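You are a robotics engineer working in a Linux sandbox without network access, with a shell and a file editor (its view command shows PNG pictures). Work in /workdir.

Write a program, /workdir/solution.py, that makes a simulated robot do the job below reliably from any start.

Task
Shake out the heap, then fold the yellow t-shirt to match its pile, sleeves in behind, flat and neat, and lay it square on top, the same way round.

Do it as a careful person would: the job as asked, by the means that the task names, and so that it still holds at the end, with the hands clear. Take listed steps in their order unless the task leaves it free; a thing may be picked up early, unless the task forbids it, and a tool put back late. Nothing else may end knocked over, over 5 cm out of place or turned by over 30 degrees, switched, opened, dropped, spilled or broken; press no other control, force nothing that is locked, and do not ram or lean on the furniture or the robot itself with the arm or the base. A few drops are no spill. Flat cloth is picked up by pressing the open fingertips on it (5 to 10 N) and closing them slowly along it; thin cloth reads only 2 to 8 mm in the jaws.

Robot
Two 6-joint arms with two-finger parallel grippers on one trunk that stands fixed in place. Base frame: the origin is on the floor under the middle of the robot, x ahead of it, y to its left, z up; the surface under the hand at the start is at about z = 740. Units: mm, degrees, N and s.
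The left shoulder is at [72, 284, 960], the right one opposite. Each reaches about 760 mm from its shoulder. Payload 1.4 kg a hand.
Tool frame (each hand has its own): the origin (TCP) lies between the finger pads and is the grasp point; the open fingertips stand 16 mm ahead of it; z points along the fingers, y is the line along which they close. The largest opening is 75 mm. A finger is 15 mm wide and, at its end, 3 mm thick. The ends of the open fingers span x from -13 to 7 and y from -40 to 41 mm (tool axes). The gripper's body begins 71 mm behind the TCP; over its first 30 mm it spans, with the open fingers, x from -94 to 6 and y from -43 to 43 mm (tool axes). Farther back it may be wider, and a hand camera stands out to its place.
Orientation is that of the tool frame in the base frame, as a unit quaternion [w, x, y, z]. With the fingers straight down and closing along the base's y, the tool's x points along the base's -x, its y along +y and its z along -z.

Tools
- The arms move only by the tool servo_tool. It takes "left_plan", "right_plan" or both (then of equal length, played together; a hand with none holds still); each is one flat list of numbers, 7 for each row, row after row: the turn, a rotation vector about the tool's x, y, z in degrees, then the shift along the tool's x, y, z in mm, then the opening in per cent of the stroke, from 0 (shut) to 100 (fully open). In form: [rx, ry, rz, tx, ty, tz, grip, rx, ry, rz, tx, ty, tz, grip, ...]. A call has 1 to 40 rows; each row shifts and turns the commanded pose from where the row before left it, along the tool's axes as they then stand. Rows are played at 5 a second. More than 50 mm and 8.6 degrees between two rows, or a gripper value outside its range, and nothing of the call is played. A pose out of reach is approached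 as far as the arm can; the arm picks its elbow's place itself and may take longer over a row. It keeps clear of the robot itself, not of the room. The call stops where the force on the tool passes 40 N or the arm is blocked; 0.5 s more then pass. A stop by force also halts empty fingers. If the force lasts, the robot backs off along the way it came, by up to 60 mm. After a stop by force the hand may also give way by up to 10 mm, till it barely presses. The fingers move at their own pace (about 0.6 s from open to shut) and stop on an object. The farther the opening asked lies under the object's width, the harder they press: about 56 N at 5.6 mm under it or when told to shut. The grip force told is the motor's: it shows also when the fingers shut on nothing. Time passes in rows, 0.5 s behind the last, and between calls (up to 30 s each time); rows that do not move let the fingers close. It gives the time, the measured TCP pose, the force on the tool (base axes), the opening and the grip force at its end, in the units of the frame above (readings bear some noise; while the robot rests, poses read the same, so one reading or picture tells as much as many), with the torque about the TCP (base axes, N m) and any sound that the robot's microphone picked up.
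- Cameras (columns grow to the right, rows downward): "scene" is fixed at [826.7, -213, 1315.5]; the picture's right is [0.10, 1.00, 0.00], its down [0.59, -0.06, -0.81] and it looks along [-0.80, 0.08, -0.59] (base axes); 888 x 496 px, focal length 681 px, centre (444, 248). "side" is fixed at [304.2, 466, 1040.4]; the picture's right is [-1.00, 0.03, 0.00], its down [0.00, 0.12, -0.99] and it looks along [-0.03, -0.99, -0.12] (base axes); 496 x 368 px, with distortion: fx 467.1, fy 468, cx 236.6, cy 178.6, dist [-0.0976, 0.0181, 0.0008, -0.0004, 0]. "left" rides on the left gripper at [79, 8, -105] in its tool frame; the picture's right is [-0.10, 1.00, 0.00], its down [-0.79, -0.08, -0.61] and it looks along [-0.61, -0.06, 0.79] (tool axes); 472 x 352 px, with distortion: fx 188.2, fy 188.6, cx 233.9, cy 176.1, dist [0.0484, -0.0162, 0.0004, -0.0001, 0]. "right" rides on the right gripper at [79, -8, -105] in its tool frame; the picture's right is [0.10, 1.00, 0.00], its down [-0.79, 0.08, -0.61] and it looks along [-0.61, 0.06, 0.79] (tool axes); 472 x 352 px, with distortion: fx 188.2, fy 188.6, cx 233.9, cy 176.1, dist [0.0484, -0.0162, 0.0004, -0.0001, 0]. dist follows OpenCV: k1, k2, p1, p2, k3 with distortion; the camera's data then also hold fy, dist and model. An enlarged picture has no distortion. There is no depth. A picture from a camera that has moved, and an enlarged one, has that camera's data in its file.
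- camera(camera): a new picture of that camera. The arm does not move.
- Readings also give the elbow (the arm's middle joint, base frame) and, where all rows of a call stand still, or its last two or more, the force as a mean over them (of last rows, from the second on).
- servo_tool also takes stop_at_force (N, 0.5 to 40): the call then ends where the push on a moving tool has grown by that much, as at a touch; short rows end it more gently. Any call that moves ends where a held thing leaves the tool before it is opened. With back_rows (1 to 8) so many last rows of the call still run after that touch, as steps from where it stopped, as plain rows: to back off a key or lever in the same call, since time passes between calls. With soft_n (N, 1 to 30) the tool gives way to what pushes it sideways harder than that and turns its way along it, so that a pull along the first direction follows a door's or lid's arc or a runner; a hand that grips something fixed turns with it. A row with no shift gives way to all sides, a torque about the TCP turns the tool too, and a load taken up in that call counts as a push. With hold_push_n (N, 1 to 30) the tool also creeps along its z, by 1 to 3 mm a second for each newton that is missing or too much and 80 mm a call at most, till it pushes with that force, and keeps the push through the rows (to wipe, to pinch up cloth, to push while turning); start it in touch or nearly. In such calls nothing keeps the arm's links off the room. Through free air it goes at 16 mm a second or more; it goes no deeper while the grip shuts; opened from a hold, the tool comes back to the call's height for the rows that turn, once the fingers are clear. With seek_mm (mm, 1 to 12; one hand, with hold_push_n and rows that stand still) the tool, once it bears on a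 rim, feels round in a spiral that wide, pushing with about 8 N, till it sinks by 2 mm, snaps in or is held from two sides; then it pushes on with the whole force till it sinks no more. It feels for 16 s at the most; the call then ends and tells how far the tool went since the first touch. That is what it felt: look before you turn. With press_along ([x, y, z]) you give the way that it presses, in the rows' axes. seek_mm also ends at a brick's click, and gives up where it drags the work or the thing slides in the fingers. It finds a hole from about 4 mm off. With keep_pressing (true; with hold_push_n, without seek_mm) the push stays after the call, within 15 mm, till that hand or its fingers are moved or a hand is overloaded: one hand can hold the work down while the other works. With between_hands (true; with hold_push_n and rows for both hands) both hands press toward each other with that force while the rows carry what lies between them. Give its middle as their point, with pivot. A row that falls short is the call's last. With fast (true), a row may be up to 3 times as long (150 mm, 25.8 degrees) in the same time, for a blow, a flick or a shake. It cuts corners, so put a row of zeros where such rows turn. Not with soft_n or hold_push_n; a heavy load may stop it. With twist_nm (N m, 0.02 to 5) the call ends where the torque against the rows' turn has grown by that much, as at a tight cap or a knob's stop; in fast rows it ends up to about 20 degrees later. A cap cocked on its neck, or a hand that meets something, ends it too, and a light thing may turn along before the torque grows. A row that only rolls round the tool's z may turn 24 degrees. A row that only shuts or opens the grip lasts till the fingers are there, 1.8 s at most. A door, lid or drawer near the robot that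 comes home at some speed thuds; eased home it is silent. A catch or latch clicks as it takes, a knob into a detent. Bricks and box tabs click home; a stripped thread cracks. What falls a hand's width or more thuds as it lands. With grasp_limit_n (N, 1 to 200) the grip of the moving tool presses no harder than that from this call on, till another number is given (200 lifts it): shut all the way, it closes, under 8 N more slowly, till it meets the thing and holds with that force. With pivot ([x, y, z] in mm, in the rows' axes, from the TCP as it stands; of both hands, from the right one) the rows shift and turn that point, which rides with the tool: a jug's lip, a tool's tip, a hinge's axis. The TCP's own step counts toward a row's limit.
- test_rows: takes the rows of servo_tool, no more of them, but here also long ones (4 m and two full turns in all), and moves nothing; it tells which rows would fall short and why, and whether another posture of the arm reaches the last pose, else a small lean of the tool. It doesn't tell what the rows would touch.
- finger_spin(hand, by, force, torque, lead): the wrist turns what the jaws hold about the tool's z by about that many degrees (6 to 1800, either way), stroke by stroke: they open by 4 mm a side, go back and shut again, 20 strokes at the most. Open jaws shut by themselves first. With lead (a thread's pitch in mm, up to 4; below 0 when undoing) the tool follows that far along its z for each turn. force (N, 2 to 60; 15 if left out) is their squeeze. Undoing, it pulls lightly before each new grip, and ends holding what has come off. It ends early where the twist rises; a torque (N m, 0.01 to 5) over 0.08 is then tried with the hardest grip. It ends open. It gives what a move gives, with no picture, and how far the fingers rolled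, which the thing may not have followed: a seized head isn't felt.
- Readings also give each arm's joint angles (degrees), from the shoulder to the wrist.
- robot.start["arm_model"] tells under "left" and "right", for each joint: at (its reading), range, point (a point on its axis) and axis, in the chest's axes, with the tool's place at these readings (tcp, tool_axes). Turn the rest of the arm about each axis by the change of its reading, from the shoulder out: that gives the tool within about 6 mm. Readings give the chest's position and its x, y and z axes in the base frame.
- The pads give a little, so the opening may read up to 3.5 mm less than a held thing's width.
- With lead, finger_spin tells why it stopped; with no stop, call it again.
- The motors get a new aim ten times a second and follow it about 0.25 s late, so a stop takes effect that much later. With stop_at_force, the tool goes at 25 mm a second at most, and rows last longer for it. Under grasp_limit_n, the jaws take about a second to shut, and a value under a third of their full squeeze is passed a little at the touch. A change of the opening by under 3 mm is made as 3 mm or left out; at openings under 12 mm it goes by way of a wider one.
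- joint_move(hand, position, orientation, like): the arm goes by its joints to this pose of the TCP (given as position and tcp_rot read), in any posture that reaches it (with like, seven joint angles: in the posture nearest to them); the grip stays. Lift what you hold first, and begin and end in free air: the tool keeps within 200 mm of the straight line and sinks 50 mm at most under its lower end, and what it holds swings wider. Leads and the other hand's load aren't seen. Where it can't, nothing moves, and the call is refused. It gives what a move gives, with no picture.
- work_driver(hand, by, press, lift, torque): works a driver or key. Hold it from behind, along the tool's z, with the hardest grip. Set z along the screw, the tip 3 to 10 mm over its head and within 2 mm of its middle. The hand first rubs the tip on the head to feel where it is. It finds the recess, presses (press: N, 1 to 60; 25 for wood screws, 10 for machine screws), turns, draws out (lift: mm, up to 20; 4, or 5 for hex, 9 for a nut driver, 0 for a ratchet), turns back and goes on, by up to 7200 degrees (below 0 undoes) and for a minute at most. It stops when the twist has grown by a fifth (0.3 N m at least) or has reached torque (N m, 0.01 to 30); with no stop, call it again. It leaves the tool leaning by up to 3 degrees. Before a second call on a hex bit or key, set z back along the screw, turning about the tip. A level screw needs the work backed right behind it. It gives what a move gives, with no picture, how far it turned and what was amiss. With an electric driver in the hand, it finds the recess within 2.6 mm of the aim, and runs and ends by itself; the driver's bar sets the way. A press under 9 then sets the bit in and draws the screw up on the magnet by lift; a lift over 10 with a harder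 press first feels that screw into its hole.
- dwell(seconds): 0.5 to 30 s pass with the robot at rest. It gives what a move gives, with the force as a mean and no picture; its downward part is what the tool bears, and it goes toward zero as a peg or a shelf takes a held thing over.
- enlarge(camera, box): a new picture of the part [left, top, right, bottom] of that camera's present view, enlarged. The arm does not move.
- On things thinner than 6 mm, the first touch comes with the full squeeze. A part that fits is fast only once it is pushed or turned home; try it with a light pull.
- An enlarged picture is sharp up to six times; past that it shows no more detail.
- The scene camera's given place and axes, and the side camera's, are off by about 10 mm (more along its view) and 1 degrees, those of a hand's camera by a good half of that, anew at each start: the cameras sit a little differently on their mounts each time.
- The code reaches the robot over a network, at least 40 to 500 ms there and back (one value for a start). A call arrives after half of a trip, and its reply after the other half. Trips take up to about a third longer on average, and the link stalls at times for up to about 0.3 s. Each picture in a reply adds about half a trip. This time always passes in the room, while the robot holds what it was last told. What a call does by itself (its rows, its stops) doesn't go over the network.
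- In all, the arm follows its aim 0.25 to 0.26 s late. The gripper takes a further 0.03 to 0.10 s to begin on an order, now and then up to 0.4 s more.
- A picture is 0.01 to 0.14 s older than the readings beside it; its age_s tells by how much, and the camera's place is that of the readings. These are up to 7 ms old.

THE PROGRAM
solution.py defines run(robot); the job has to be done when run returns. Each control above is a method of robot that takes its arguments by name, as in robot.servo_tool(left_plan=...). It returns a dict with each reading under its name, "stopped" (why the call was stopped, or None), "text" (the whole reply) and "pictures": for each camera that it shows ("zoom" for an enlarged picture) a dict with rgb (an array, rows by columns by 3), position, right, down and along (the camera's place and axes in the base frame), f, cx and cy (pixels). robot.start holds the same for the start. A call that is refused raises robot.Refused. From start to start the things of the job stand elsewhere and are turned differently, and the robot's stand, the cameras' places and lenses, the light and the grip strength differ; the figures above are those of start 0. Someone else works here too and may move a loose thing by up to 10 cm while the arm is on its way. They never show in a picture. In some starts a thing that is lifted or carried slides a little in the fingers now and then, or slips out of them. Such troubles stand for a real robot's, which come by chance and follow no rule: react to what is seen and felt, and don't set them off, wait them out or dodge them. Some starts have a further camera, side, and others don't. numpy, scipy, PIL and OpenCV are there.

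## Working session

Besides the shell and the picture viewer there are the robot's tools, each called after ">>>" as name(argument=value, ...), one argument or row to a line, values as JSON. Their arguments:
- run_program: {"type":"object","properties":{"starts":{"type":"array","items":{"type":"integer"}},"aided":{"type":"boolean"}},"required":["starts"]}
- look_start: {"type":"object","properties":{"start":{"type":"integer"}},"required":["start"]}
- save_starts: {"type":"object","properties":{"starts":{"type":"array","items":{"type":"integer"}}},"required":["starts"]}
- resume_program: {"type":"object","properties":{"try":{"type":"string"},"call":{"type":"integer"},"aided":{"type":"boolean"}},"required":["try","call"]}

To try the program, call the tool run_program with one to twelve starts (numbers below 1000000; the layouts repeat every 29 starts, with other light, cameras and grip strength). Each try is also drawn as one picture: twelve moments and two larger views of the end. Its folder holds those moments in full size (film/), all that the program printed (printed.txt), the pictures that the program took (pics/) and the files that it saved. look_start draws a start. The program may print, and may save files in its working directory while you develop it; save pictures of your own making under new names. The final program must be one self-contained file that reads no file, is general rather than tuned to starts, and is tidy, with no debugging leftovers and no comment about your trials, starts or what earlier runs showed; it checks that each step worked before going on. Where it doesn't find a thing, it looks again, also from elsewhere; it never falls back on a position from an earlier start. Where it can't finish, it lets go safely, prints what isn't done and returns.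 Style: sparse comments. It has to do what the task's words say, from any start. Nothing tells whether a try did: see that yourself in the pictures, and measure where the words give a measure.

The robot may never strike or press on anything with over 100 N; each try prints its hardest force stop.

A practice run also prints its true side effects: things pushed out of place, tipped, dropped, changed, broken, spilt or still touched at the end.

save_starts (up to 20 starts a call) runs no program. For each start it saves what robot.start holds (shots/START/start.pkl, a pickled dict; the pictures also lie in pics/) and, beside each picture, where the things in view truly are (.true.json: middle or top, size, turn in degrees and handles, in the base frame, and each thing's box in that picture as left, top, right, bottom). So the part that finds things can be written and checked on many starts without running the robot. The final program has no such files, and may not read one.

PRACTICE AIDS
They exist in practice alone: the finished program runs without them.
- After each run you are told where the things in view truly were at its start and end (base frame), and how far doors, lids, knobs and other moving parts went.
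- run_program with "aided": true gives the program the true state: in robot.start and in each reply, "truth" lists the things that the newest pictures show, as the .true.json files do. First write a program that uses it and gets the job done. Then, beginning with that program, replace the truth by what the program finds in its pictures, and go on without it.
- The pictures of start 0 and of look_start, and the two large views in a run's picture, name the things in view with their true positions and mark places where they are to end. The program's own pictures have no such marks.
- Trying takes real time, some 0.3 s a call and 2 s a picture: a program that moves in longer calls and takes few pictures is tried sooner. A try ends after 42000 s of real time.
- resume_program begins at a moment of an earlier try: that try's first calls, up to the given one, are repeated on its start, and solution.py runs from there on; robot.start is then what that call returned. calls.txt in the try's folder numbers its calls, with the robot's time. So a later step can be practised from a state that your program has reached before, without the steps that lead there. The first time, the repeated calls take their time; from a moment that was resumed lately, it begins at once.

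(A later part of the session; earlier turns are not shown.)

```bash
cd /workdir/dev && wc -l p_*.py && cat p_geo.py p_rig.py
```

```text
  289 p_geo.py
  299 p_hands.py
  405 p_job.py
  187 p_rig.py
  270 p_see.py
 1450 total
import copy
import itertools
import re
from collections import namedtuple
from contextlib import suppress

import cv2
import numpy as np
from scipy import ndimage
from scipy.optimize import least_squares, minimize
from scipy.spatial.distance import cdist
from scipy.spatial.transform import Rotation

TABLE = 740.0
X, Y, UP = np.eye(3)
BASE = {"left": np.array([60.0, 300.0, 960.0]), "right": np.array([60.0, -300.0, 960.0])}
UPPER, FORE, ELBOW_KINK = 264.0, 252.2, 13.76
LINKS = np.array([[0, 0, UPPER], [-60.0, 0, 245.0], [0, 0, 74.0]])
# A hand's position is the point between its fingertips; all offsets are in tool axes.
TCP_TO_TIP = np.array([-3.0, 0.0, 16.0])
WRIST_TO_TIP = np.array([41.0, 0.0, 182.4])
FINGERTIPS = np.array([[7.3, -40.0, 0.0], [7.3, 40.0, 0.0]])


class Failed(Exception):
    pass


class Stopped(Failed):
    pass


class OutOfReach(Failed):
    pass


# ---------------------------------------------------------------- geometry

def unit(v):
    v = np.asarray(v, float)
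    return v / (np.linalg.norm(v) + 1e-12)


def rot(axis, deg):
    if np.ndim(deg):
        return turned(np.outer(deg, unit(axis)))
    return cv2.Rodrigues(unit(axis) * np.radians(deg))[0]


def rotvec(R):
    return np.degrees(Rotation.from_matrix(R).as_rotvec())


def turned(deg):
    return Rotation.from_rotvec(np.radians(deg)).as_matrix()


def heading(v):
    return np.degrees(np.arctan2(v[1], v[0]))


def toward(deg):
    return np.array([np.cos(np.radians(deg)), np.sin(np.radians(deg))])


def wrap(deg, period=360.0):
    return (deg + period / 2) % period - period / 2


def left_of(v):
    return np.array([-v[1], v[0]])


def at(xy, height=0.0):
    return np.array([xy[0], xy[1], TABLE + height])


def radial(hand, p):
    return heading(np.asarray(p[:2]) - BASE[hand][:2])


def axes_of(hand, p, stance):
    """Tool axes for a stance: (lean outward from straight down, lean sideways, roll)."""
    lean, side, roll = stance
    return rot(UP, radial(hand, p)) @ rot(Y, 180 - lean) @ rot(X, -side) @ rot(UP, roll)


def stance_of(hand, p, R):
    M = rot(UP, -radial(hand, p)) @ R
    lean = np.degrees(np.arctan2(M[0, 2], -M[2, 2]))
    return np.array([lean, np.degrees(np.arcsin(np.clip(M[1, 2], -1, 1))), np.degrees(np.arctan2(M[1, 0], M[1, 1]))])


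def forward(hand, q):
    R = rot(UP, q[0])
    p = BASE[hand] + R @ [20.0, 0, 0]
    for angle, link in zip(q[1:4], LINKS):
        R = R @ rot(Y, angle)
        p = p + R @ link
    R = R @ rot(X, -q[4]) @ rot(UP, q[5])
    return p + R @ WRIST_TO_TIP, R


def inverse(hand, p, R):
    """Joint angles for a pose (or many), and by how many mm the arm could still stretch."""
    wx, wy, wz = (p - R @ WRIST_TO_TIP - BASE[hand]).T
    base = np.arctan2(wy, wx)
    x, y, up = np.moveaxis(R, (-2, -1), (0, 1))
    out, across = x * np.cos(base) + y * np.sin(base), y * np.cos(base) - x * np.sin(base)
    pitch = np.arctan2(out[2], up[2]) % (2 * np.pi)
    r = np.hypot(wx, wy) - 20 - 74 * np.sin(pitch)
    h = wz - 74 * np.cos(pitch)
    d = np.hypot(r, h)
    bend = np.arccos(np.clip((d * d - UPPER ** 2 - FORE ** 2) / (2 * UPPER * FORE), -1, 1))
    shoulder = np.arctan2(r, h) - np.arctan2(FORE * np.sin(bend), UPPER + FORE * np.cos(bend))
    elbow = bend + np.radians(ELBOW_KINK)
    unrolled = out * np.cos(pitch) - up * np.sin(pitch)
    wrist = pitch - shoulder - elbow, np.arcsin(np.clip(across[2], -1, 1)), np.arctan2(-unrolled[1], unrolled[0])
    return np.degrees([base, shoulder, elbow, *wrist]), UPPER + FORE - d


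def slack(hand, p, R):
    """Margin to the nearest limit of reach or of a joint; negative when out of reach."""
    q, spare = inverse(hand, p, R)
    return np.min([0.7 * spare, 118 - q[1], q[1] + 55, 155 - q[2], 88 - abs(q[3]), 88 - abs(q[4]), 116 - abs(q[5])], axis=0)


# ---------------------------------------------------------------- cameras

def orthonormal(M):
    u, _, vt = np.linalg.svd(M)
    return u @ vt


def nominal_mount(hand):
    s = 1.0 if hand == "left" else -1.0
    axes = np.array([[-0.0995 * s, 0.995, 0.0], [-0.787, -0.079 * s, -0.612], [-0.609, -0.061 * s, 0.791]])
    return np.array([82.0, 7.5 * s, -121.0]), orthonormal(axes.T)


class View:
    def __init__(self, picture, hand):
        self.hand = hand
        self.rgb = np.ascontiguousarray(picture["rgb"])
        self.K = np.array([[picture["f"], 0, picture["cx"]], [0, picture.get("fy", picture["f"]), picture["cy"]], [0, 0, 1.0]])
        self.dist = np.zeros(5) if picture.get("dist") is None else np.asarray(picture["dist"], float)
        self.p = np.asarray(picture["position"], float)
        self.R = orthonormal(np.column_stack([picture["right"], picture["down"], picture["along"]]))
        place, axes = nominal_mount(hand)
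        tool = self.R @ axes.T
        self.q = inverse(hand, self.p - tool @ place, tool)[0]

    def project(self, points):
        c = (np.asarray(points, float) - self.p) @ self.R
        z = np.maximum(c[..., 2], 1e-6)
        x, y = c[..., 0] / z, c[..., 1] / z
        r2 = x * x + y * y
        k1, k2, p1, p2 = self.dist[:4]
        s = 1 + k1 * r2 + k2 * r2 * r2
        u = self.K[0, 0] * (x * s + 2 * p1 * x * y + p2 * (r2 + 2 * x * x)) + self.K[0, 2]
        v = self.K[1, 1] * (y * s + p1 * (r2 + 2 * y * y) + 2 * p2 * x * y) + self.K[1, 2]
        return np.where((r2 < 2.6)[..., None], np.stack([u, v], -1), -1000.0)

    def bearings(self, pixels):
        xy = cv2.undistortPoints(np.asarray(pixels, float).reshape(-1, 1, 2), self.K, self.dist).reshape(-1, 2)
        b = np.column_stack([xy, np.ones(len(xy))])
        return b / np.linalg.norm(b, axis=1, keepdims=True)

    def on_plane(self, pixels, height=0.0):
        rays = self.bearings(pixels) @ self.R.T if len(pixels) else np.zeros((0, 3))
        return self.p[:2] + rays[:, :2] * ((TABLE + height - self.p[2]) / np.minimum(rays[:, 2:], -1e-3))


class Calibration:
    """Joint offsets, sag under gravity and the camera's seat, found from the hand's own pictures."""

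    SPREAD = np.r_[1.5, 0.03, 0.8, 1.8, 1.5, 3.5, [7.0] * 3, [0.4] * 3, 0.02, [0.15] * 3]
    MEAN = np.r_[np.zeros(14), 0.6, -0.55]

    def __init__(self, hand):
        self.hand = hand
        self.x = self.MEAN.copy()
        self.clear = self.colour = None

    def error(self, q):
        s, e, w, yaw = np.radians(q[1:5])
        hand = np.sin(s + e + w) * np.cos(yaw)
        fore = np.sin(s + e - 0.24) + 0.4 * hand
        load = np.array([np.sin(s) + 0.7 * fore, fore, hand, -np.cos(s + e + w) * np.sin(yaw)])
        return self.x[:6] + np.r_[0.0, self.x[12:] * load, 0.0]

    def true_pose(self, p, R):
        q = inverse(self.hand, p, R)[0]
        return forward(self.hand, q + self.error(q))

    def read_pose(self, p, R):
        q = inverse(self.hand, p, R)[0]
        return forward(self.hand, q - self.error(q))

    def mount(self):
        place, axes = nominal_mount(self.hand)
        return place + self.x[6:9], turned(self.x[9:12]) @ axes

    def correct(self, view):
        p, R = forward(self.hand, view.q + self.error(view.q))
        place, axes = self.mount()
        view.p, view.R, view.clear, view.colour = p + R @ place, R @ axes, self.clear, self.colour
        return view


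def calibrate(cals, views):
    """Fits both arms at once so that their pictures agree; the right arm's base defines the frame."""
    tips = {}
    for hand, cal in cals.items():
        own = [v for v in views if v.hand == hand]
        gripper = gripper_mask(own)
        cal.clear = ndimage.binary_erosion(~gripper, iterations=4)
        cal.colour = table_colour(own, cal.clear)
        tips[hand] = own[0].bearings(fingertips(gripper))
    i, j, a, b = matches(views, cals)

    def residuals(x):
        rest = [x[len(x) // 2] * 50]
        for (hand, cal), part in zip(cals.items(), np.split(x, 2)):
            cal.x = part
            place, axes = cal.mount()
            rest += [*np.cross(FINGERTIPS - place, tips[hand] @ axes.T).ravel() * 3, *(part - cal.MEAN) / cal.SPREAD * 3]
        for v in views:
            cals[v.hand].correct(v)
        P, R = np.array([v.p for v in views]), np.array([v.R for v in views])
        ra, rb = np.einsum("nij,nj->ni", R[i], a), np.einsum("nij,nj->ni", R[j], b)
        na, nb = np.cross(P[i] - P[j], ra), np.cross(P[i] - P[j], rb)
        return 190 * np.sum(na * rb, 1) / np.sqrt(np.sum(na * na + nb * nb, 1) + 1), rest

    x = np.tile(Calibration.MEAN, 2)
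    for scale in (4.0, 1.5, 0.7):
        def robust(x):
            off, rest = residuals(x)
            return np.r_[np.sign(off) * scale * np.sqrt(np.log1p((off / scale) ** 2)), rest]
        x = least_squares(robust, x, x_scale=np.tile(Calibration.SPREAD, 2), max_nfev=8).x
    return np.percentile(np.abs(residuals(x)[0]), 40)


def gripper_mask(views):
    """The hand's own parts: what is dark in all the views and joins the lower edge, but not the upper third."""
    light = np.percentile([cv2.GaussianBlur(v.rgb, (3, 3), 0).max(2) for v in views], 85, axis=0)
    h, w = light.shape
    own, room = np.percentile(light[-h // 4:, w // 3:-w // 3], 35), np.percentile(light[:h // 3], 30)
    for share in (0.48, 0.4, 0.32, 0.24, 0.16):
        labels, _ = ndimage.label(light < own + share * (room - own))
        mask = ndimage.binary_fill_holes(labels == np.bincount(labels[-h // 5:, w // 3:-w // 3].ravel())[1:].argmax() + 1)
        if not mask[:h // 3].any():
            apart = np.abs(np.diff(fingertips(mask), axis=0))[0]
            if 0.42 < apart[0] / views[0].K[0, 0] < 0.75 and 0.03 < apart[1] / apart[0] < 0.15:
                return mask
    raise Failed("a hand camera does not show its fingers")


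def fingertips(gripper):
    top = np.where(gripper.any(0), gripper.argmax(0), len(gripper))
    middle = int(np.mean(np.nonzero(top < top.min() + 60)))
    tips = []
    for side in (np.arange(middle), np.arange(middle, len(top))):
        row = top[side].min()
        tips.append([side[top[side] <= row + 2].mean(), row - 1.0])
    return np.array(tips)


def matches(views, cals):
    sift = cv2.SIFT_create(1200, contrastThreshold=0.008)
    found = []
    for v in views:
        points, d = sift.detectAndCompute(cv2.cvtColor(v.rgb, cv2.COLOR_RGB2GRAY), cals[v.hand].clear.astype(np.uint8))
        found.append((v.bearings(np.array([k.pt for k in points]) - 0.25), np.sqrt(d / d.sum(1, keepdims=True))))
    pairs = []
    for i, (bi, di) in enumerate(found):
        for j, (bj, dj) in enumerate(found[:i]):
            m = np.array([(a.queryIdx, a.trainIdx) for a, b in cv2.BFMatcher().knnMatch(di, dj, k=2) if a.distance < 0.78 * b.distance])
            if len(m) < 12:
                continue
            a, b = bi[m[:, 0]], bj[m[:, 1]]
            _, good = cv2.findEssentialMat(a[:, :2] / a[:, 2:], b[:, :2] / b[:, 2:], np.eye(3), cv2.RANSAC, 0.999, 1 / 190)
            if good is not None and good.sum() >= 10:
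                keep = np.nonzero(good.ravel())[0]
                keep = keep[::1 + len(keep) // 50]
                pairs += [(i, j, a[k], b[k]) for k in keep]
    if len(pairs) < 100:
        raise Failed("too few landmarks to calibrate the hand camera")
    return [np.array(column) for column in zip(*pairs)]


# ---------------------------------------------------------------- moving

BULK = np.array([[82.0, 0, -121], [9, -30, -87], [9, 30, -87], [-80, -30, -90], [-80, 30, -90]])
LEANS = np.array([1.5 * k * sign for k in range(70) for sign in (1, -1)])
CLEARANCE, BEAM = 125.0, 175.0


def reachable(hand, p, R, front=None):
    """Whether the arm takes these poses with its camera and body clear of the table and of the beam that bears the arms."""
    parts = np.asarray(p)[..., None, :] + BULK @ np.swapaxes(R, -1, -2)
    clear = parts[..., 2] > min(TABLE, np.min(p[..., 2])) + 18
    if front is not None:
        clear |= parts[..., :2] @ front[:2] < front[2] - 35
    clear &= (parts[..., 0] > BEAM) | (parts[..., 2] > 930)
    return (slack(hand, p, R) >= 3) & clear.all(-1)


def lean_for(hand, p, stance, front):
    """The stance, leaning as nearly as it does, in which the arm reaches p; None if there is none."""
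    side, roll = np.clip(stance[1:], [-75, -108], [75, 108])
    leans = np.clip(stance[0] + LEANS, -50, 100)
    good = reachable(hand, p, axes_of(hand, p, (leans, side, roll)), front)
    return np.array([leans[good.argmax()], side, roll]) if good.any() else None


def within_reach(hand, p, stance, front):
    """The nearest pose that the arm reaches: first by leaning the tool, then by falling short."""
    p = np.array(p, float)
    for _ in range(80):
        found = lean_for(hand, p, stance, front)
        if found is not None:
            return p, found
        out = p - BASE[hand]
        p = p + 4 * (X if p[0] < BEAM + 40 else unit(out) * np.sign(400 - np.linalg.norm(out)))
    raise Failed("a pose lies out of reach")


def skeleton(hand, p, R):
    q = inverse(hand, p, R)[0]
    M = rot(UP, q[0])
    joints = [BASE[hand] - 70 * UP, BASE[hand] + 20 * M[:, 0]]
    for angle, link in zip(q[1:4], LINKS):
        M = M @ rot(Y, angle)
        joints.append(joints[-1] + M @ link)
    joints = np.array(joints + [p + R @ part for part in ([-41, 0, -106], [3, 0, -46], [-41, 0, -106], [58, 0, -121])])
    return np.linspace(joints[:-1], joints[1:], 8).reshape(-1, 3)


def gap(poses):
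    return cdist(*(skeleton(h, *poses[h]) for h in BASE)).min()


def polar(hand, head, radius, z):
    return np.r_[BASE[hand][:2] + radius * toward(head), z]


class Rig:
    def __init__(self, robot):
        self.robot, self.last = robot, robot.start
        self.cal = {h: Calibration(h) for h in BASE}
        self.front = None
        self.command = {h: self.reading(h) for h in BASE}
        self.grip = {h: min(100.0, robot.start[h + "_opening"] / 0.75) for h in BASE}

    def reading(self, hand):
        w, x, y, z = self.last[hand + "_tcp_rot"]
        R = Rotation.from_quat([x, y, z, w]).as_matrix()
        return self.last[hand + "_position"] + R @ TCP_TO_TIP, R

    def position(self, hand):
        return self.cal[hand].true_pose(*self.reading(hand))[0]

    def target(self, hand):
        p, R = self.cal[hand].true_pose(*self.command[hand])
        return p, stance_of(hand, p, R)

    def lag(self, hand):
        return self.position(hand) - self.target(hand)[0]

    def force(self, hand):
        return np.array(self.last[hand + "_ft_force"], float)

    def opening(self, hand):
        return self.last[hand + "_opening"]

    def plan(self, paths, speed, turn):
        """Pose and grip of each hand, step by step. A path's points are (position, stance, grip); None keeps the one before."""
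        now, steps = {h: np.r_[(*self.target(h), self.grip[h])] for h in paths}, []
        for points in zip(*paths.values()):
            ends = {}
            for h, (p, stance, grip, *_) in zip(paths, points):
                p, stance = within_reach(h, now[h][:3] if p is None else p, now[h][3:6] if stance is None else stance, self.front)
                ends[h] = np.r_[p, stance, now[h][6] if grip is None else grip]
            count = max([1, *points[0][3:]] + [np.linalg.norm((ends[h] - now[h])[:3]) / speed for h in paths]
                        + [(np.linalg.norm((ends[h] - now[h])[3:6])) / turn for h in paths])
            for k in np.linspace(0, 1, int(np.ceil(count - 0.05)) + 1)[1:]:
                steps.append({})
                for h in paths:
                    state = now[h] + k * (ends[h] - now[h])
                    p, stance = within_reach(h, state[:3], state[3:6], self.front)
                    steps[-1][h] = self.cal[h].read_pose(p, axes_of(h, p, stance)), state[6]
                if gap({**self.command, **{h: pose for h, (pose, _) in steps[-1].items()}}) < min(CLEARANCE, gap(self.command) - 5):
                    raise Stopped("the arms would come too close")
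            now = ends
        return steps

    def rows(self, steps):
        """The steps split as finely as the robot asks, and the servo rows for as many as one call takes."""
        now, fine, rows = dict(self.command), [], {h: [] for h in steps[0]}
        for step in steps:
            moves = {h: (p - now[h][0], rotvec(now[h][1].T @ R)) for h, ((p, R), _) in step.items()}
            parts = 1 + int(np.max(np.linalg.norm(list(moves.values()), axis=2) / [140, 25]))
            for _ in range(parts):
                for h, move in moves.items():
                    (p, R), (shift, spin) = now[h], np.divide(move, parts)
                    rows[h].append([*spin, *(R.T @ shift + TCP_TO_TIP - turned(spin) @ TCP_TO_TIP), step[h][1]])
                    now[h] = p + shift, R @ turned(spin)
                fine.append({h: (now[h], step[h][1]) for h in step})
        return fine, {h + "_plan": np.ravel(r[:40]).tolist() for h, r in rows.items()}

    def possible(self, **paths):
        try:
            return "fall short" not in self.robot.test_rows(**self.rows(self.plan(paths, 110.0, 24.0))[1])["text"]
        except (Failed, self.robot.Refused):
            return False

    def go(self, speed=60.0, turn=12.0, guard=None, **paths):
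        """Moves one or both hands; raises Stopped if the motion is cut short."""
        steps = self.plan(paths, speed, turn)
        while steps:
            steps, plans = self.rows(steps)
            rows = np.reshape(list(plans.values()), (-1, 7))
            fast = np.linalg.norm(rows[:, :3], axis=1).max() > 8.5 or np.linalg.norm(rows[:, 3:6], axis=1).max() > 49
            self.last = self.robot.servo_tool(fast=bool(fast), **plans, **({"stop_at_force": guard} if guard else {}))
            short = re.search(r"as far as the arm can: row (\d+).*short by ([\d.]+) mm", self.last["text"])
            done = min(int(short.group(1)) if short else 40, len(steps))
            for h, (pose, grip) in steps[done - 1].items():
                self.command[h], self.grip[h] = pose, grip
            if why := self.last["stopped"]:
                for h in paths:
                    self.grip[h] = 0.0 if self.opening(h) < 12 else min(100.0, self.opening(h) / 0.75)
                    self.settle(h)
                raise Stopped(why)
            for h in re.findall(r"(left|right) hand out of reach", self.last["text"]):
                self.settle(h)
            if short and float(short.group(2)) > 20:
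                raise Stopped("a pose was out of reach")
            steps = steps[done:]

    def settle(self, hand):
        """Commands the pose in which the hand stands, since after a motion was cut short the command is not known."""
        self.command[hand] = self.reading(hand)
        with suppress(self.robot.Refused):
            self.last = self.robot.joint_move(hand=hand, position=self.last[hand + "_position"], orientation=self.last[hand + "_tcp_rot"],
                                              like=self.last[hand + "_joint angles"])

    def view(self, hand):
        return self.cal[hand].correct(View(self.robot.camera(camera=hand)["pictures"][hand], hand))

    def look(self, hand, p, stance):
        self.go(**{hand: [(p, stance, 100), (None, None, None)]})
        return self.view(hand)

    def park(self, hand):
        self.go(**{hand: [(PARKED[hand], (10, 0, 0), 100)]})

    def calibrate(self):
        self.park("left")
        views = [self.look("right", polar("right", *pose[:3]), pose[3:]) for pose in SURVEY["right"]]
        self.park("right")
        views += [self.look("left", polar("left", *pose[:3]), pose[3:]) for pose in SURVEY["left"]]
        self.park("left")
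        self.fit = calibrate(self.cal, views)
        return views


PARKED = {"left": np.array([310.0, 290.0, 985.0]), "right": np.array([280.0, -400.0, 995.0])}
# heading, radius, height; lean, side lean, roll
SURVEY = {
    "right": [(-30, 230, 985, 0, 0, 0), (-25, 330, 995, 5, 15, -50), (-22, 465, 955, 10, 20, -95), (-8, 545, 935, 25, 0, -60),
              (5, 570, 965, 35, -15, 0), (22, 485, 985, 22, -15, 50), (25, 365, 995, 10, -25, 95), (10, 265, 1025, 10, 0, 45),
              (0, 310, 1125, 32, 0, 0), (15, 175, 965, 15, 20, -20), (-15, 205, 925, 10, -20, 25), (0, 325, 925, -15, 0, 0)],
    "left": [(-45, 385, 985, 15, 0, 0), (-42, 525, 965, 25, -20, 60), (-48, 590, 965, 35, -10, 100), (-55, 610, 950, 40, 10, 10),
             (-62, 550, 975, 28, 20, -50), (-62, 445, 1035, 25, 10, -95), (-55, 410, 1115, 38, -15, -20), (-52, 485, 895, 15, 0, 25)],
}
```

```bash
cd /workdir/dev && cat p_hands.py
```

```text
# ---------------------------------------------------------------- handling cloth

def tool_axes(closing, tilt=(0.0, 0.0)):
    """Fingers down and closing along a heading, then tilted by a horizontal vector of degrees."""
    return turned(np.r_[-left_of(tilt), 0]) @ rot(UP, closing - 90) @ rot(Y, 180)


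SPAN, FLIP = 425.0, 35.0
Grip = namedtuple("Grip", "xy normal scoop tolerance turn", defaults=(0, 30.0, 0.0))
Bite = namedtuple("Bite", "p R opening shift scoop")


class Hands(Rig):
    shift, level = {}, 40.0

    def level_poses(self, hand, p, closings):
        """Poses at p with both fingertips level, for each closing heading and tilt, and how awkward each one is."""
        closing, tilt = (a.ravel() for a in np.meshgrid(closings, np.arange(-64, 65, 4.0), indexing="ij"))
        R = rot(UP, closing - 90) @ rot(Y, 180 - tilt)
        p = p + np.outer(7.5 * np.abs(np.sin(np.radians(tilt))), UP)
        roll = inverse(hand, p, R)[0][5]
        good = reachable(hand, p, R, self.front) & (slack(hand, p - 20 * UP, R) > 3) & (slack(hand, p + 50 * UP, R) > 3) & (abs(roll) < 104)
        cost = (tilt / 35) ** 2 + (roll / 200) ** 2 + (np.maximum(BEAM + 70 - (p + R @ BULK[0])[:, 0], 0) / 30) ** 2
        return p, R, closing, roll, np.where(good, cost, np.inf)

    def pinch_poses(self, hand, grip):
        """Level poses that close along the grip's normal or near it and leave room to turn."""
        p, R, closing, roll, cost = self.level_poses(hand, at(grip.xy), heading(grip.normal) + np.arange(0, 360, 7.5))
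        return p, R, cost + (wrap(closing - heading(grip.normal), 180) / grip.tolerance) ** 2 + (np.maximum(abs(roll - grip.turn) - 105, 0) / 30) ** 2

    def poses_like(self, hand, wanted, first, last):
        """Poses at last whose stance also reaches first, and how far each one is from the wanted axes."""
        stances = np.mgrid[-32:73:8, -48:49:8, -104:105:13].reshape(3, -1)
        before, R = (axes_of(hand, p, stances) for p in (first, last))
        good = reachable(hand, first, before, self.front) & reachable(hand, last, R, self.front)
        return np.tile(last, (len(R), 1)), R, np.where(good, np.sum((before - wanted) ** 2 * [1, 3, 1], axis=(1, 2)), np.inf)

    def choose_poses(self, options):
        """Of each hand's poses, the least awkward ones that keep the arms apart."""
        ranked = [[(cost[k], skeleton(h, p[k], R[k]), (p[k], R[k])) for k in np.argsort(cost)[:200] if np.isfinite(cost[k])]
                  for h, (p, R, cost) in options.items()]
        for option in sorted(itertools.product(*ranked), key=lambda poses: sum(pose[0] for pose in poses)):
            _, arms, poses = zip(*option)
            if len(arms) == 1 or cdist(*arms).min() > CLEARANCE + 22:
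                return dict(zip(options, poses))
        raise OutOfReach("the cloth lies out of reach")

    def bite(self, p, R, normal, scoop, deeper):
        """How to close on the cloth. The inner fingertip stays and pins it; in a scoop the outer one starts on the table beyond its edge."""
        way = R[:2, 1] * np.sign(R[:2, 1] @ normal + 1e-6)
        if not scoop:
            return Bite(p - np.r_[normal * deeper, 0], R, 26.0, -way * 11 * min(1.0, 2 * way @ normal), False)
        rims = [min(54, to_rim(grown(self.mask, 4), p[:2], side * way)) for side in (1, -1)]
        if sum(rims) <= 60:
            return Bite(p + np.r_[way * (rims[0] - rims[1]) / 2 - normal * deeper, 0], R, sum(rims) + 10, np.zeros(2), True)
        way, outer, inner = way * np.sign(rims[1] - rims[0] + 1), min(*rims, 32) + 4 - deeper, scoop + deeper
        tilted = rot(np.r_[left_of(way), 0], 8 - deeper / 2) @ R
        return Bite(p + np.r_[way * (outer - inner) / 2, 3], tilted, outer + inner, -way * (outer + inner - 5) / 2, True)

    def approach(self, poses, grips, above):
        paths = {}
        for h, (p, stance) in poses.items():
            now = self.target(h)[0]
            paths[h] = [(np.r_[now[:2], max(now[2], p[2] + 90)], None, None), (p + 90 * UP, stance, grips[h]), (p + above * UP, None, None)]
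        self.go(speed=75, turn=16, **paths)

    def aim(self, hand, p, height):
        """The command that brings the hovering hand over p, by its own camera and its tracking error."""
        shift, agreement = misplacement(self.view(hand), self.mask, p[:2], height)
        lag, self.shift[hand] = self.lag(hand), shift
        self.note("aim", hand, shift, agreement, lag)
        if agreement < 0.6:
            raise Failed("the cloth is not where it was seen")
        return p + np.r_[shift - lag[:2], 0]

    def depth(self, hand, p, extra):
        """How far below a surface the hand is commanded so as to press on it: the arm is softer the farther it reaches."""
        return np.interp(np.linalg.norm((p - BASE[hand])[:2]), [220, 350, 700], [4, 9 + extra, 24 + extra])

    def pressing(self, hand, p, depth):
        """The command that presses at p; a stretched arm would slide outward."""
        out = (p - BASE[hand])[:2]
        return p - np.r_[unit(out) * min(19, depth * np.interp(np.linalg.norm(out), [420, 560, 700], [0.1, 0.5, 0.62])), depth]

    def press(self, points, extra=0.0):
        """Sets the fingertips down until the soft arm gives way, and tells how deep each hand is then commanded."""
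        depth = {h: self.depth(h, p, extra) for h, p in points.items()}
        paths = {h: [(p + 8 * UP, None, None), (self.pressing(h, p, depth[h]), None, None, 3)] for h, p in points.items()}
        for _ in range(4):
            self.go(speed=18, **paths)
            short = [h for h in points if self.lag(h)[2] < min(11, self.depth(h, points[h], 0) + 3) and self.force(h)[2] < 12]
            if not short:
                break
            depth.update({h: 1.2 * depth[h] + 4 for h in short})
            paths = {h: [(self.pressing(h, p, depth[h]), None, None, 2)] for h, p in points.items()}
        return depth

    def pinch(self, **grips):
        """Takes the cloth at its edge; a hand that misses bites deeper, and at last with both fingertips on it."""
        chosen, empty = self.choose_poses({h: self.pinch_poses(h, grip) for h, grip in grips.items()}), list(grips)
        for deeper in (0, 7, 12):
            self.close_on({h: self.bite(*chosen[h], unit(grips[h].normal), grips[h].scoop * (deeper < 10), deeper) for h in empty})
            empty = [h for h in grips if self.opening(h) < 1.5]
            if not empty:
                return
        raise Failed("the fingers did not catch the cloth")

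    def close_on(self, bites):
        width = {h: b.opening / 0.75 for h, b in bites.items()}
        meet = {h: np.r_[b.shift, 0] for h, b in bites.items()}
        self.approach({h: (b.p, stance_of(h, b.p, b.R)) for h, b in bites.items()}, width, 34)
        points = {h: self.aim(h, b.p, 8 if b.scoop else 3) for h, b in bites.items()}
        depth = self.press(points, 3)
        self.note("pressed", *points)
        lead = {h: b.scoop * abs(left_of((b.p - BASE[h])[:2]) @ unit(b.shift) / 600) ** 2 for h, b in bites.items()}
        steps = ((0.35, 0.6, 0), (0.7, 1, 2), (1, 0.8, 0), (1, 0.3, 3))
        self.go(**{h: [(self.pressing(h, p + meet[h] * (k + ahead * lead[h]), depth[h] + sink), None, width[h] * max(0, 1 - 1.2 * k))
                       for k, ahead, sink in steps] for h, p in points.items()})
        self.note("closed", *points)
        self.go(**{h: [(p + meet[h] + 12 * UP, None, 0)] for h, p in points.items()})
        self.note("pinched", *points)

    def holding(self, *hands):
        return all(self.opening(h) > 0.6 for h in hands)

    def tilted(self, hand, p, tilt, turn=0.0):
        """The stance at p that keeps the present closing heading, turned, and tilts the fingers."""
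        return stance_of(hand, p, tool_axes(self.closing(hand) + turn, tilt))

    def let_go(self, width=36, **away):
        """Opens a little and draws the fingers off, each hand its given way, and up."""
        steps = ((2, 0, 0.6), (6, 0, 1), (20, 4, 1), (32, 20, 1), (40, 70, 1))
        self.go(**{h: [(self.target(h)[0] + np.r_[way * a, b], None, width * c) for a, b, c in steps] for h, way in away.items()})

    def closing(self, hand):
        R = axes_of(hand, *self.target(hand))
        upright = turned(np.degrees(np.arccos(-R[2, 2])) * unit(np.cross(R[:, 2], -UP))) @ R
        return heading(upright[:2, 1])

    def upright(self, hand, p, closing, most=20):
        """A stance with the fingers down; the left hand leans away from the right arm when it comes near."""
        stance = stance_of(hand, p, tool_axes(closing))
        if hand == "right":
            return stance
        return 30, np.interp(p[:2] @ self.along, [-40, 100], [-25, 0]), np.clip(stance[2], -30, most)

    def pair(self, points, turn):
        """Poses for both hands close together, leaning apart as far as they must."""
        inward = unit((points["left"] - points["right"])[:2])
        for lean in range(0, 40, 4):
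            stances = {"left": np.add(self.upright("left", points["left"], self.closing("left") + turn, 100), (lean, 0, 0)),
                       "right": self.tilted("right", points["right"], inward * lean, turn)}
            poses = {h: within_reach(h, points[h], stances[h], self.front) for h in BASE}
            if gap({h: (p, axes_of(h, p, stance)) for h, (p, stance) in poses.items()}) > CLEARANCE + 16:
                break
        return {h: (*pose, None) for h, pose in poses.items()}

    def take_line(self):
        """Notes how far apart the hands hold the cloth and how they stand to the line between them."""
        line = (self.position("right") - self.position("left"))[:2]
        self.apart = np.linalg.norm(line)
        self.twist = {h: self.closing(h) - heading(line) for h in BASE}

    def line(self, middle, height, across):
        """Both hands holding the cloth along across, which points from the left hand to the right."""
        points = {h: at(middle + side * across * self.apart / 2, height) for h, side in zip(BASE, (-1, 1))}
        return {h: (p, self.upright(h, p, heading(across) + self.twist[h]), None) for h, p in points.items()}

    def both(self, rows):
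        return {h: [row[h] for row in rows] for h in BASE}

    def stretch(self, middle, height, across, step):
        """Draws the hands apart until the cloth holds them back."""
        while self.apart < SPAN:
            self.apart = min(self.apart + step, SPAN)
            self.go(**self.both([self.line(middle, height, across)]))
            span = np.linalg.norm(self.position("left") - self.position("right"))
            self.note("stretch", self.apart, span)
            if np.linalg.norm(self.target("left")[0] - self.target("right")[0]) > span + 16 or not self.holding(*BASE):
                self.apart = span + 2
                break

    def clear_left(self):
        p = self.target("left")[0]
        self.go(speed=90, turn=18, left=[(0.5 * (p + PARKED["left"]) + 30 * UP, (25, 0, 0), None), (PARKED["left"], (10, 0, 0), 100)])

    def turn_over(self, outward, goal, arch, floor=13):
        """Carries the edge in the right hand over to goal in an arch, turning the hand as the cloth turns."""
        start = self.position("right")[:2]
        turn = np.clip(-2 * wrap(self.closing("right") - heading(outward), 180), -60, 60)
        height = arch * np.linalg.norm(goal - start) / 2
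        points = [at(start + (goal - start) * (1 - np.cos(a)) / 2, floor + max(0, height - floor + 3) * np.sin(a)) for a in np.radians([40, 70, 100, 130, 160, 180])]
        self.go(speed=35, turn=14, right=[(p, self.tilted("right", p, outward * 40 * k, turn * k), None) for p, k in zip(points, (0.1, 0.3, 0.55, 0.8, 1, 1))])
        self.note("folded", "right")
        self.let_go(right=-outward)

    def turn_over_with_both(self, down, pull, goals):
        """Lifts the edge in both hands, draws the cloth back by pull, and carries the edge over to the goals."""
        flip = rot(np.r_[left_of(down), 0], FLIP)
        ends = self.choose_poses({h: self.poses_like(h, flip @ axes_of(h, *self.target(h)), at(goals[h], 20), at(goals[h] + 35 * down, 40)) for h in BASE})
        paths = {}
        for h, (end, R) in ends.items():
            start, stance = self.position(h)[:2] + pull, self.target(h)[1]
            way, change = goals[h] - start, stance_of(h, end, R) - stance
            paths[h] = [(at(start + 16 * down - back, 62), None, None) for back in (pull, 0)]
            for a in np.radians([65, 95, 125, 150, 168, 180]):
                share = (1 - np.cos(a)) / 2
                paths[h].append((at(start + way * share, 20 + (0.37 * way @ down - 20) * np.sin(a)), stance + change * share, None))
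        self.go(speed=32, **paths)
        self.note("halved", *BASE)
        self.note("snap")
        self.let_go(left=down, right=down)
        self.note("snap")
        self.clear_left()

    def slide(self, start, goal, closing, turn, height=4.0, extra=3.0):
        """Presses the open fingertips on cloth and slides it over the table, turning it."""
        closings = np.arange(0, 360, 5.0)
        steps = [self.level_poses("right", at(start + (goal - start) * k, height), closings + turn * k) for k in np.linspace(0, 1, 7)]
        costs = np.array([cost.reshape(len(closings), -1) for *_, cost in steps])
        rolls = np.take_along_axis(np.array([step[3] for step in steps]).reshape(costs.shape), costs.argmin(2)[..., None], 2)[..., 0]
        totals = costs.min(2).sum(0) + (wrap(closings - closing, 180) / 15) ** 2 + np.where(np.abs(np.diff(rolls, axis=0)).max(0) > 90, np.inf, 0)
        if np.isinf(totals.min()):
            raise OutOfReach("the cloth cannot be slid that far")
        picks = totals.argmin() * costs.shape[2] + costs[:, totals.argmin()].argmin(1)
        poses = [(p[k], stance_of("right", p[k], R[k])) for (p, R, *_), k in zip(steps, picks)]
        self.approach({"right": poses[0]}, {"right": 100}, 30)
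        lag = self.lag("right") * [1, 1, 0]
        depth = self.press({"right": poses[0][0] - lag}, extra)["right"]
        self.note("pressed", "right")
        depths = depth * np.array([self.depth("right", p, extra) for p, _ in poses]) / self.depth("right", poses[0][0], extra)
        self.go(speed=22, turn=8, right=[(self.pressing("right", p, d), stance, None) for (p, stance), d in zip(poses[1:], depths[1:])])
        self.go(right=[(self.target("right")[0] + np.r_[goal - self.position("right")[:2], 0], None, None)])
        self.note("slid", "right")
        self.go(right=[(at(goal, height + 15), None, None), (at(goal, height + 90), None, None)])

    def rise(self, *hands):
        low = [h for h in hands if self.target(h)[0][2] < TABLE + 110]
        if low:
            self.go(**{h: [(at(self.target(h)[0], 150), None, None)] for h in low})

    def draw(self, start, goal):
        """Draws the pile by the flat of a finger, pressing hard enough for all its shirts to come along, and feels its height."""
        out = start - BASE["right"][:2]
        p, way = at(start - unit(out) * np.clip(np.linalg.norm(out) - 705, 5, 50), self.level), np.r_[goal - start, 0]
        self.rise("right")
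        self.go(right=[(p + 80 * UP, (58, 0, 90), 0), (p + 20 * UP, None, None)])
        self.press({"right": p}, 34)
        self.note("on pile", "right")
        end = self.position("right") + way + 6 * UP
        self.go(speed=16, right=[(self.target("right")[0] + way, None, None)])
        self.go(speed=16, right=[(self.target("right")[0] + (end - self.position("right")) * [1, 1, 0], None, None)])
        self.note("drawn", "right")
        self.go(right=[(end + 12 * UP, None, None), (end + 110 * UP, (30, 0, 45), 100)])
        self.level = end[2] - TABLE

    def shunt(self, points):
        """Pushes along the table with the shut fingertips, through points with the way they face, and backs off."""
        roll = np.copysign(90, np.mean([wrap(heading(facing) - radial("right", xy)) for xy, facing in points]))

        def pose(xy, facing, short, height):
            reach = np.linalg.norm(xy - BASE["right"][:2])
            side = np.interp(reach, [520, 680], [26, 3]) * np.sin(np.radians(heading(facing) - radial("right", xy)))
            return at(xy - short * facing, height), (np.interp(reach, [450, 700], [32, 58]), side, roll), 0

        self.rise("right")
        self.go(right=[pose(*points[0], 50, 130), pose(*points[0], 42, 36)])
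        self.go(speed=16, right=[pose(*points[0], 42, -12)])
        floor = self.position("right")[2] - TABLE
        self.note("floor", "right")
        self.go(speed=16, right=[pose(*points[0], 40, floor + 14), pose(*points[0], 26, floor + 5)])
        self.note("behind", "right")
        lag = self.lag("right")
        points = [(xy - lag[:2], facing) for xy, facing in points]
        with suppress(Stopped):
            self.go(speed=14, turn=5, guard=14, right=[pose(*point, 0, floor + 3.5 - 0.8 * lag[2]) for point in points])
        self.note("pushed", "right")
        end = min(points, key=lambda point: np.linalg.norm(point[0] - self.position("right")[:2]))[1]
        self.go(right=[pose(self.target("right")[0][:2], end, *back) for back in ((30, 12), (60, 60), (80, 150))])

    def survey(self, xy, near=-190, far=170):
        """Views from above of the table around xy."""
        head, radius = radial("right", xy), np.linalg.norm(xy - BASE["right"][:2])
        radii = np.clip(np.linspace(radius + near + 30, radius + far - 110, 3 if far - near > 300 else 2), 220, 500)
        self.rise("right")
        return [self.look("right", polar("right", head, r, 1000), (0, 0, 0)) for r in radii]

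    def inspect(self, xy):
        """Two views of a small thing, from its left and from its right."""
        distance = np.linalg.norm(xy - BASE["right"][:2])
        radius, spread = np.clip(distance - 70, 240, 510), np.degrees(85 / distance)
        lean = np.interp(distance, [580, 760], [0, 22])
        self.rise("right")
        return [self.look("right", polar("right", radial("right", xy) + side * spread, radius, 1000), (lean, 0, 0)) for side in (-1, 1)]

    def note(self, *what):
        pass
```

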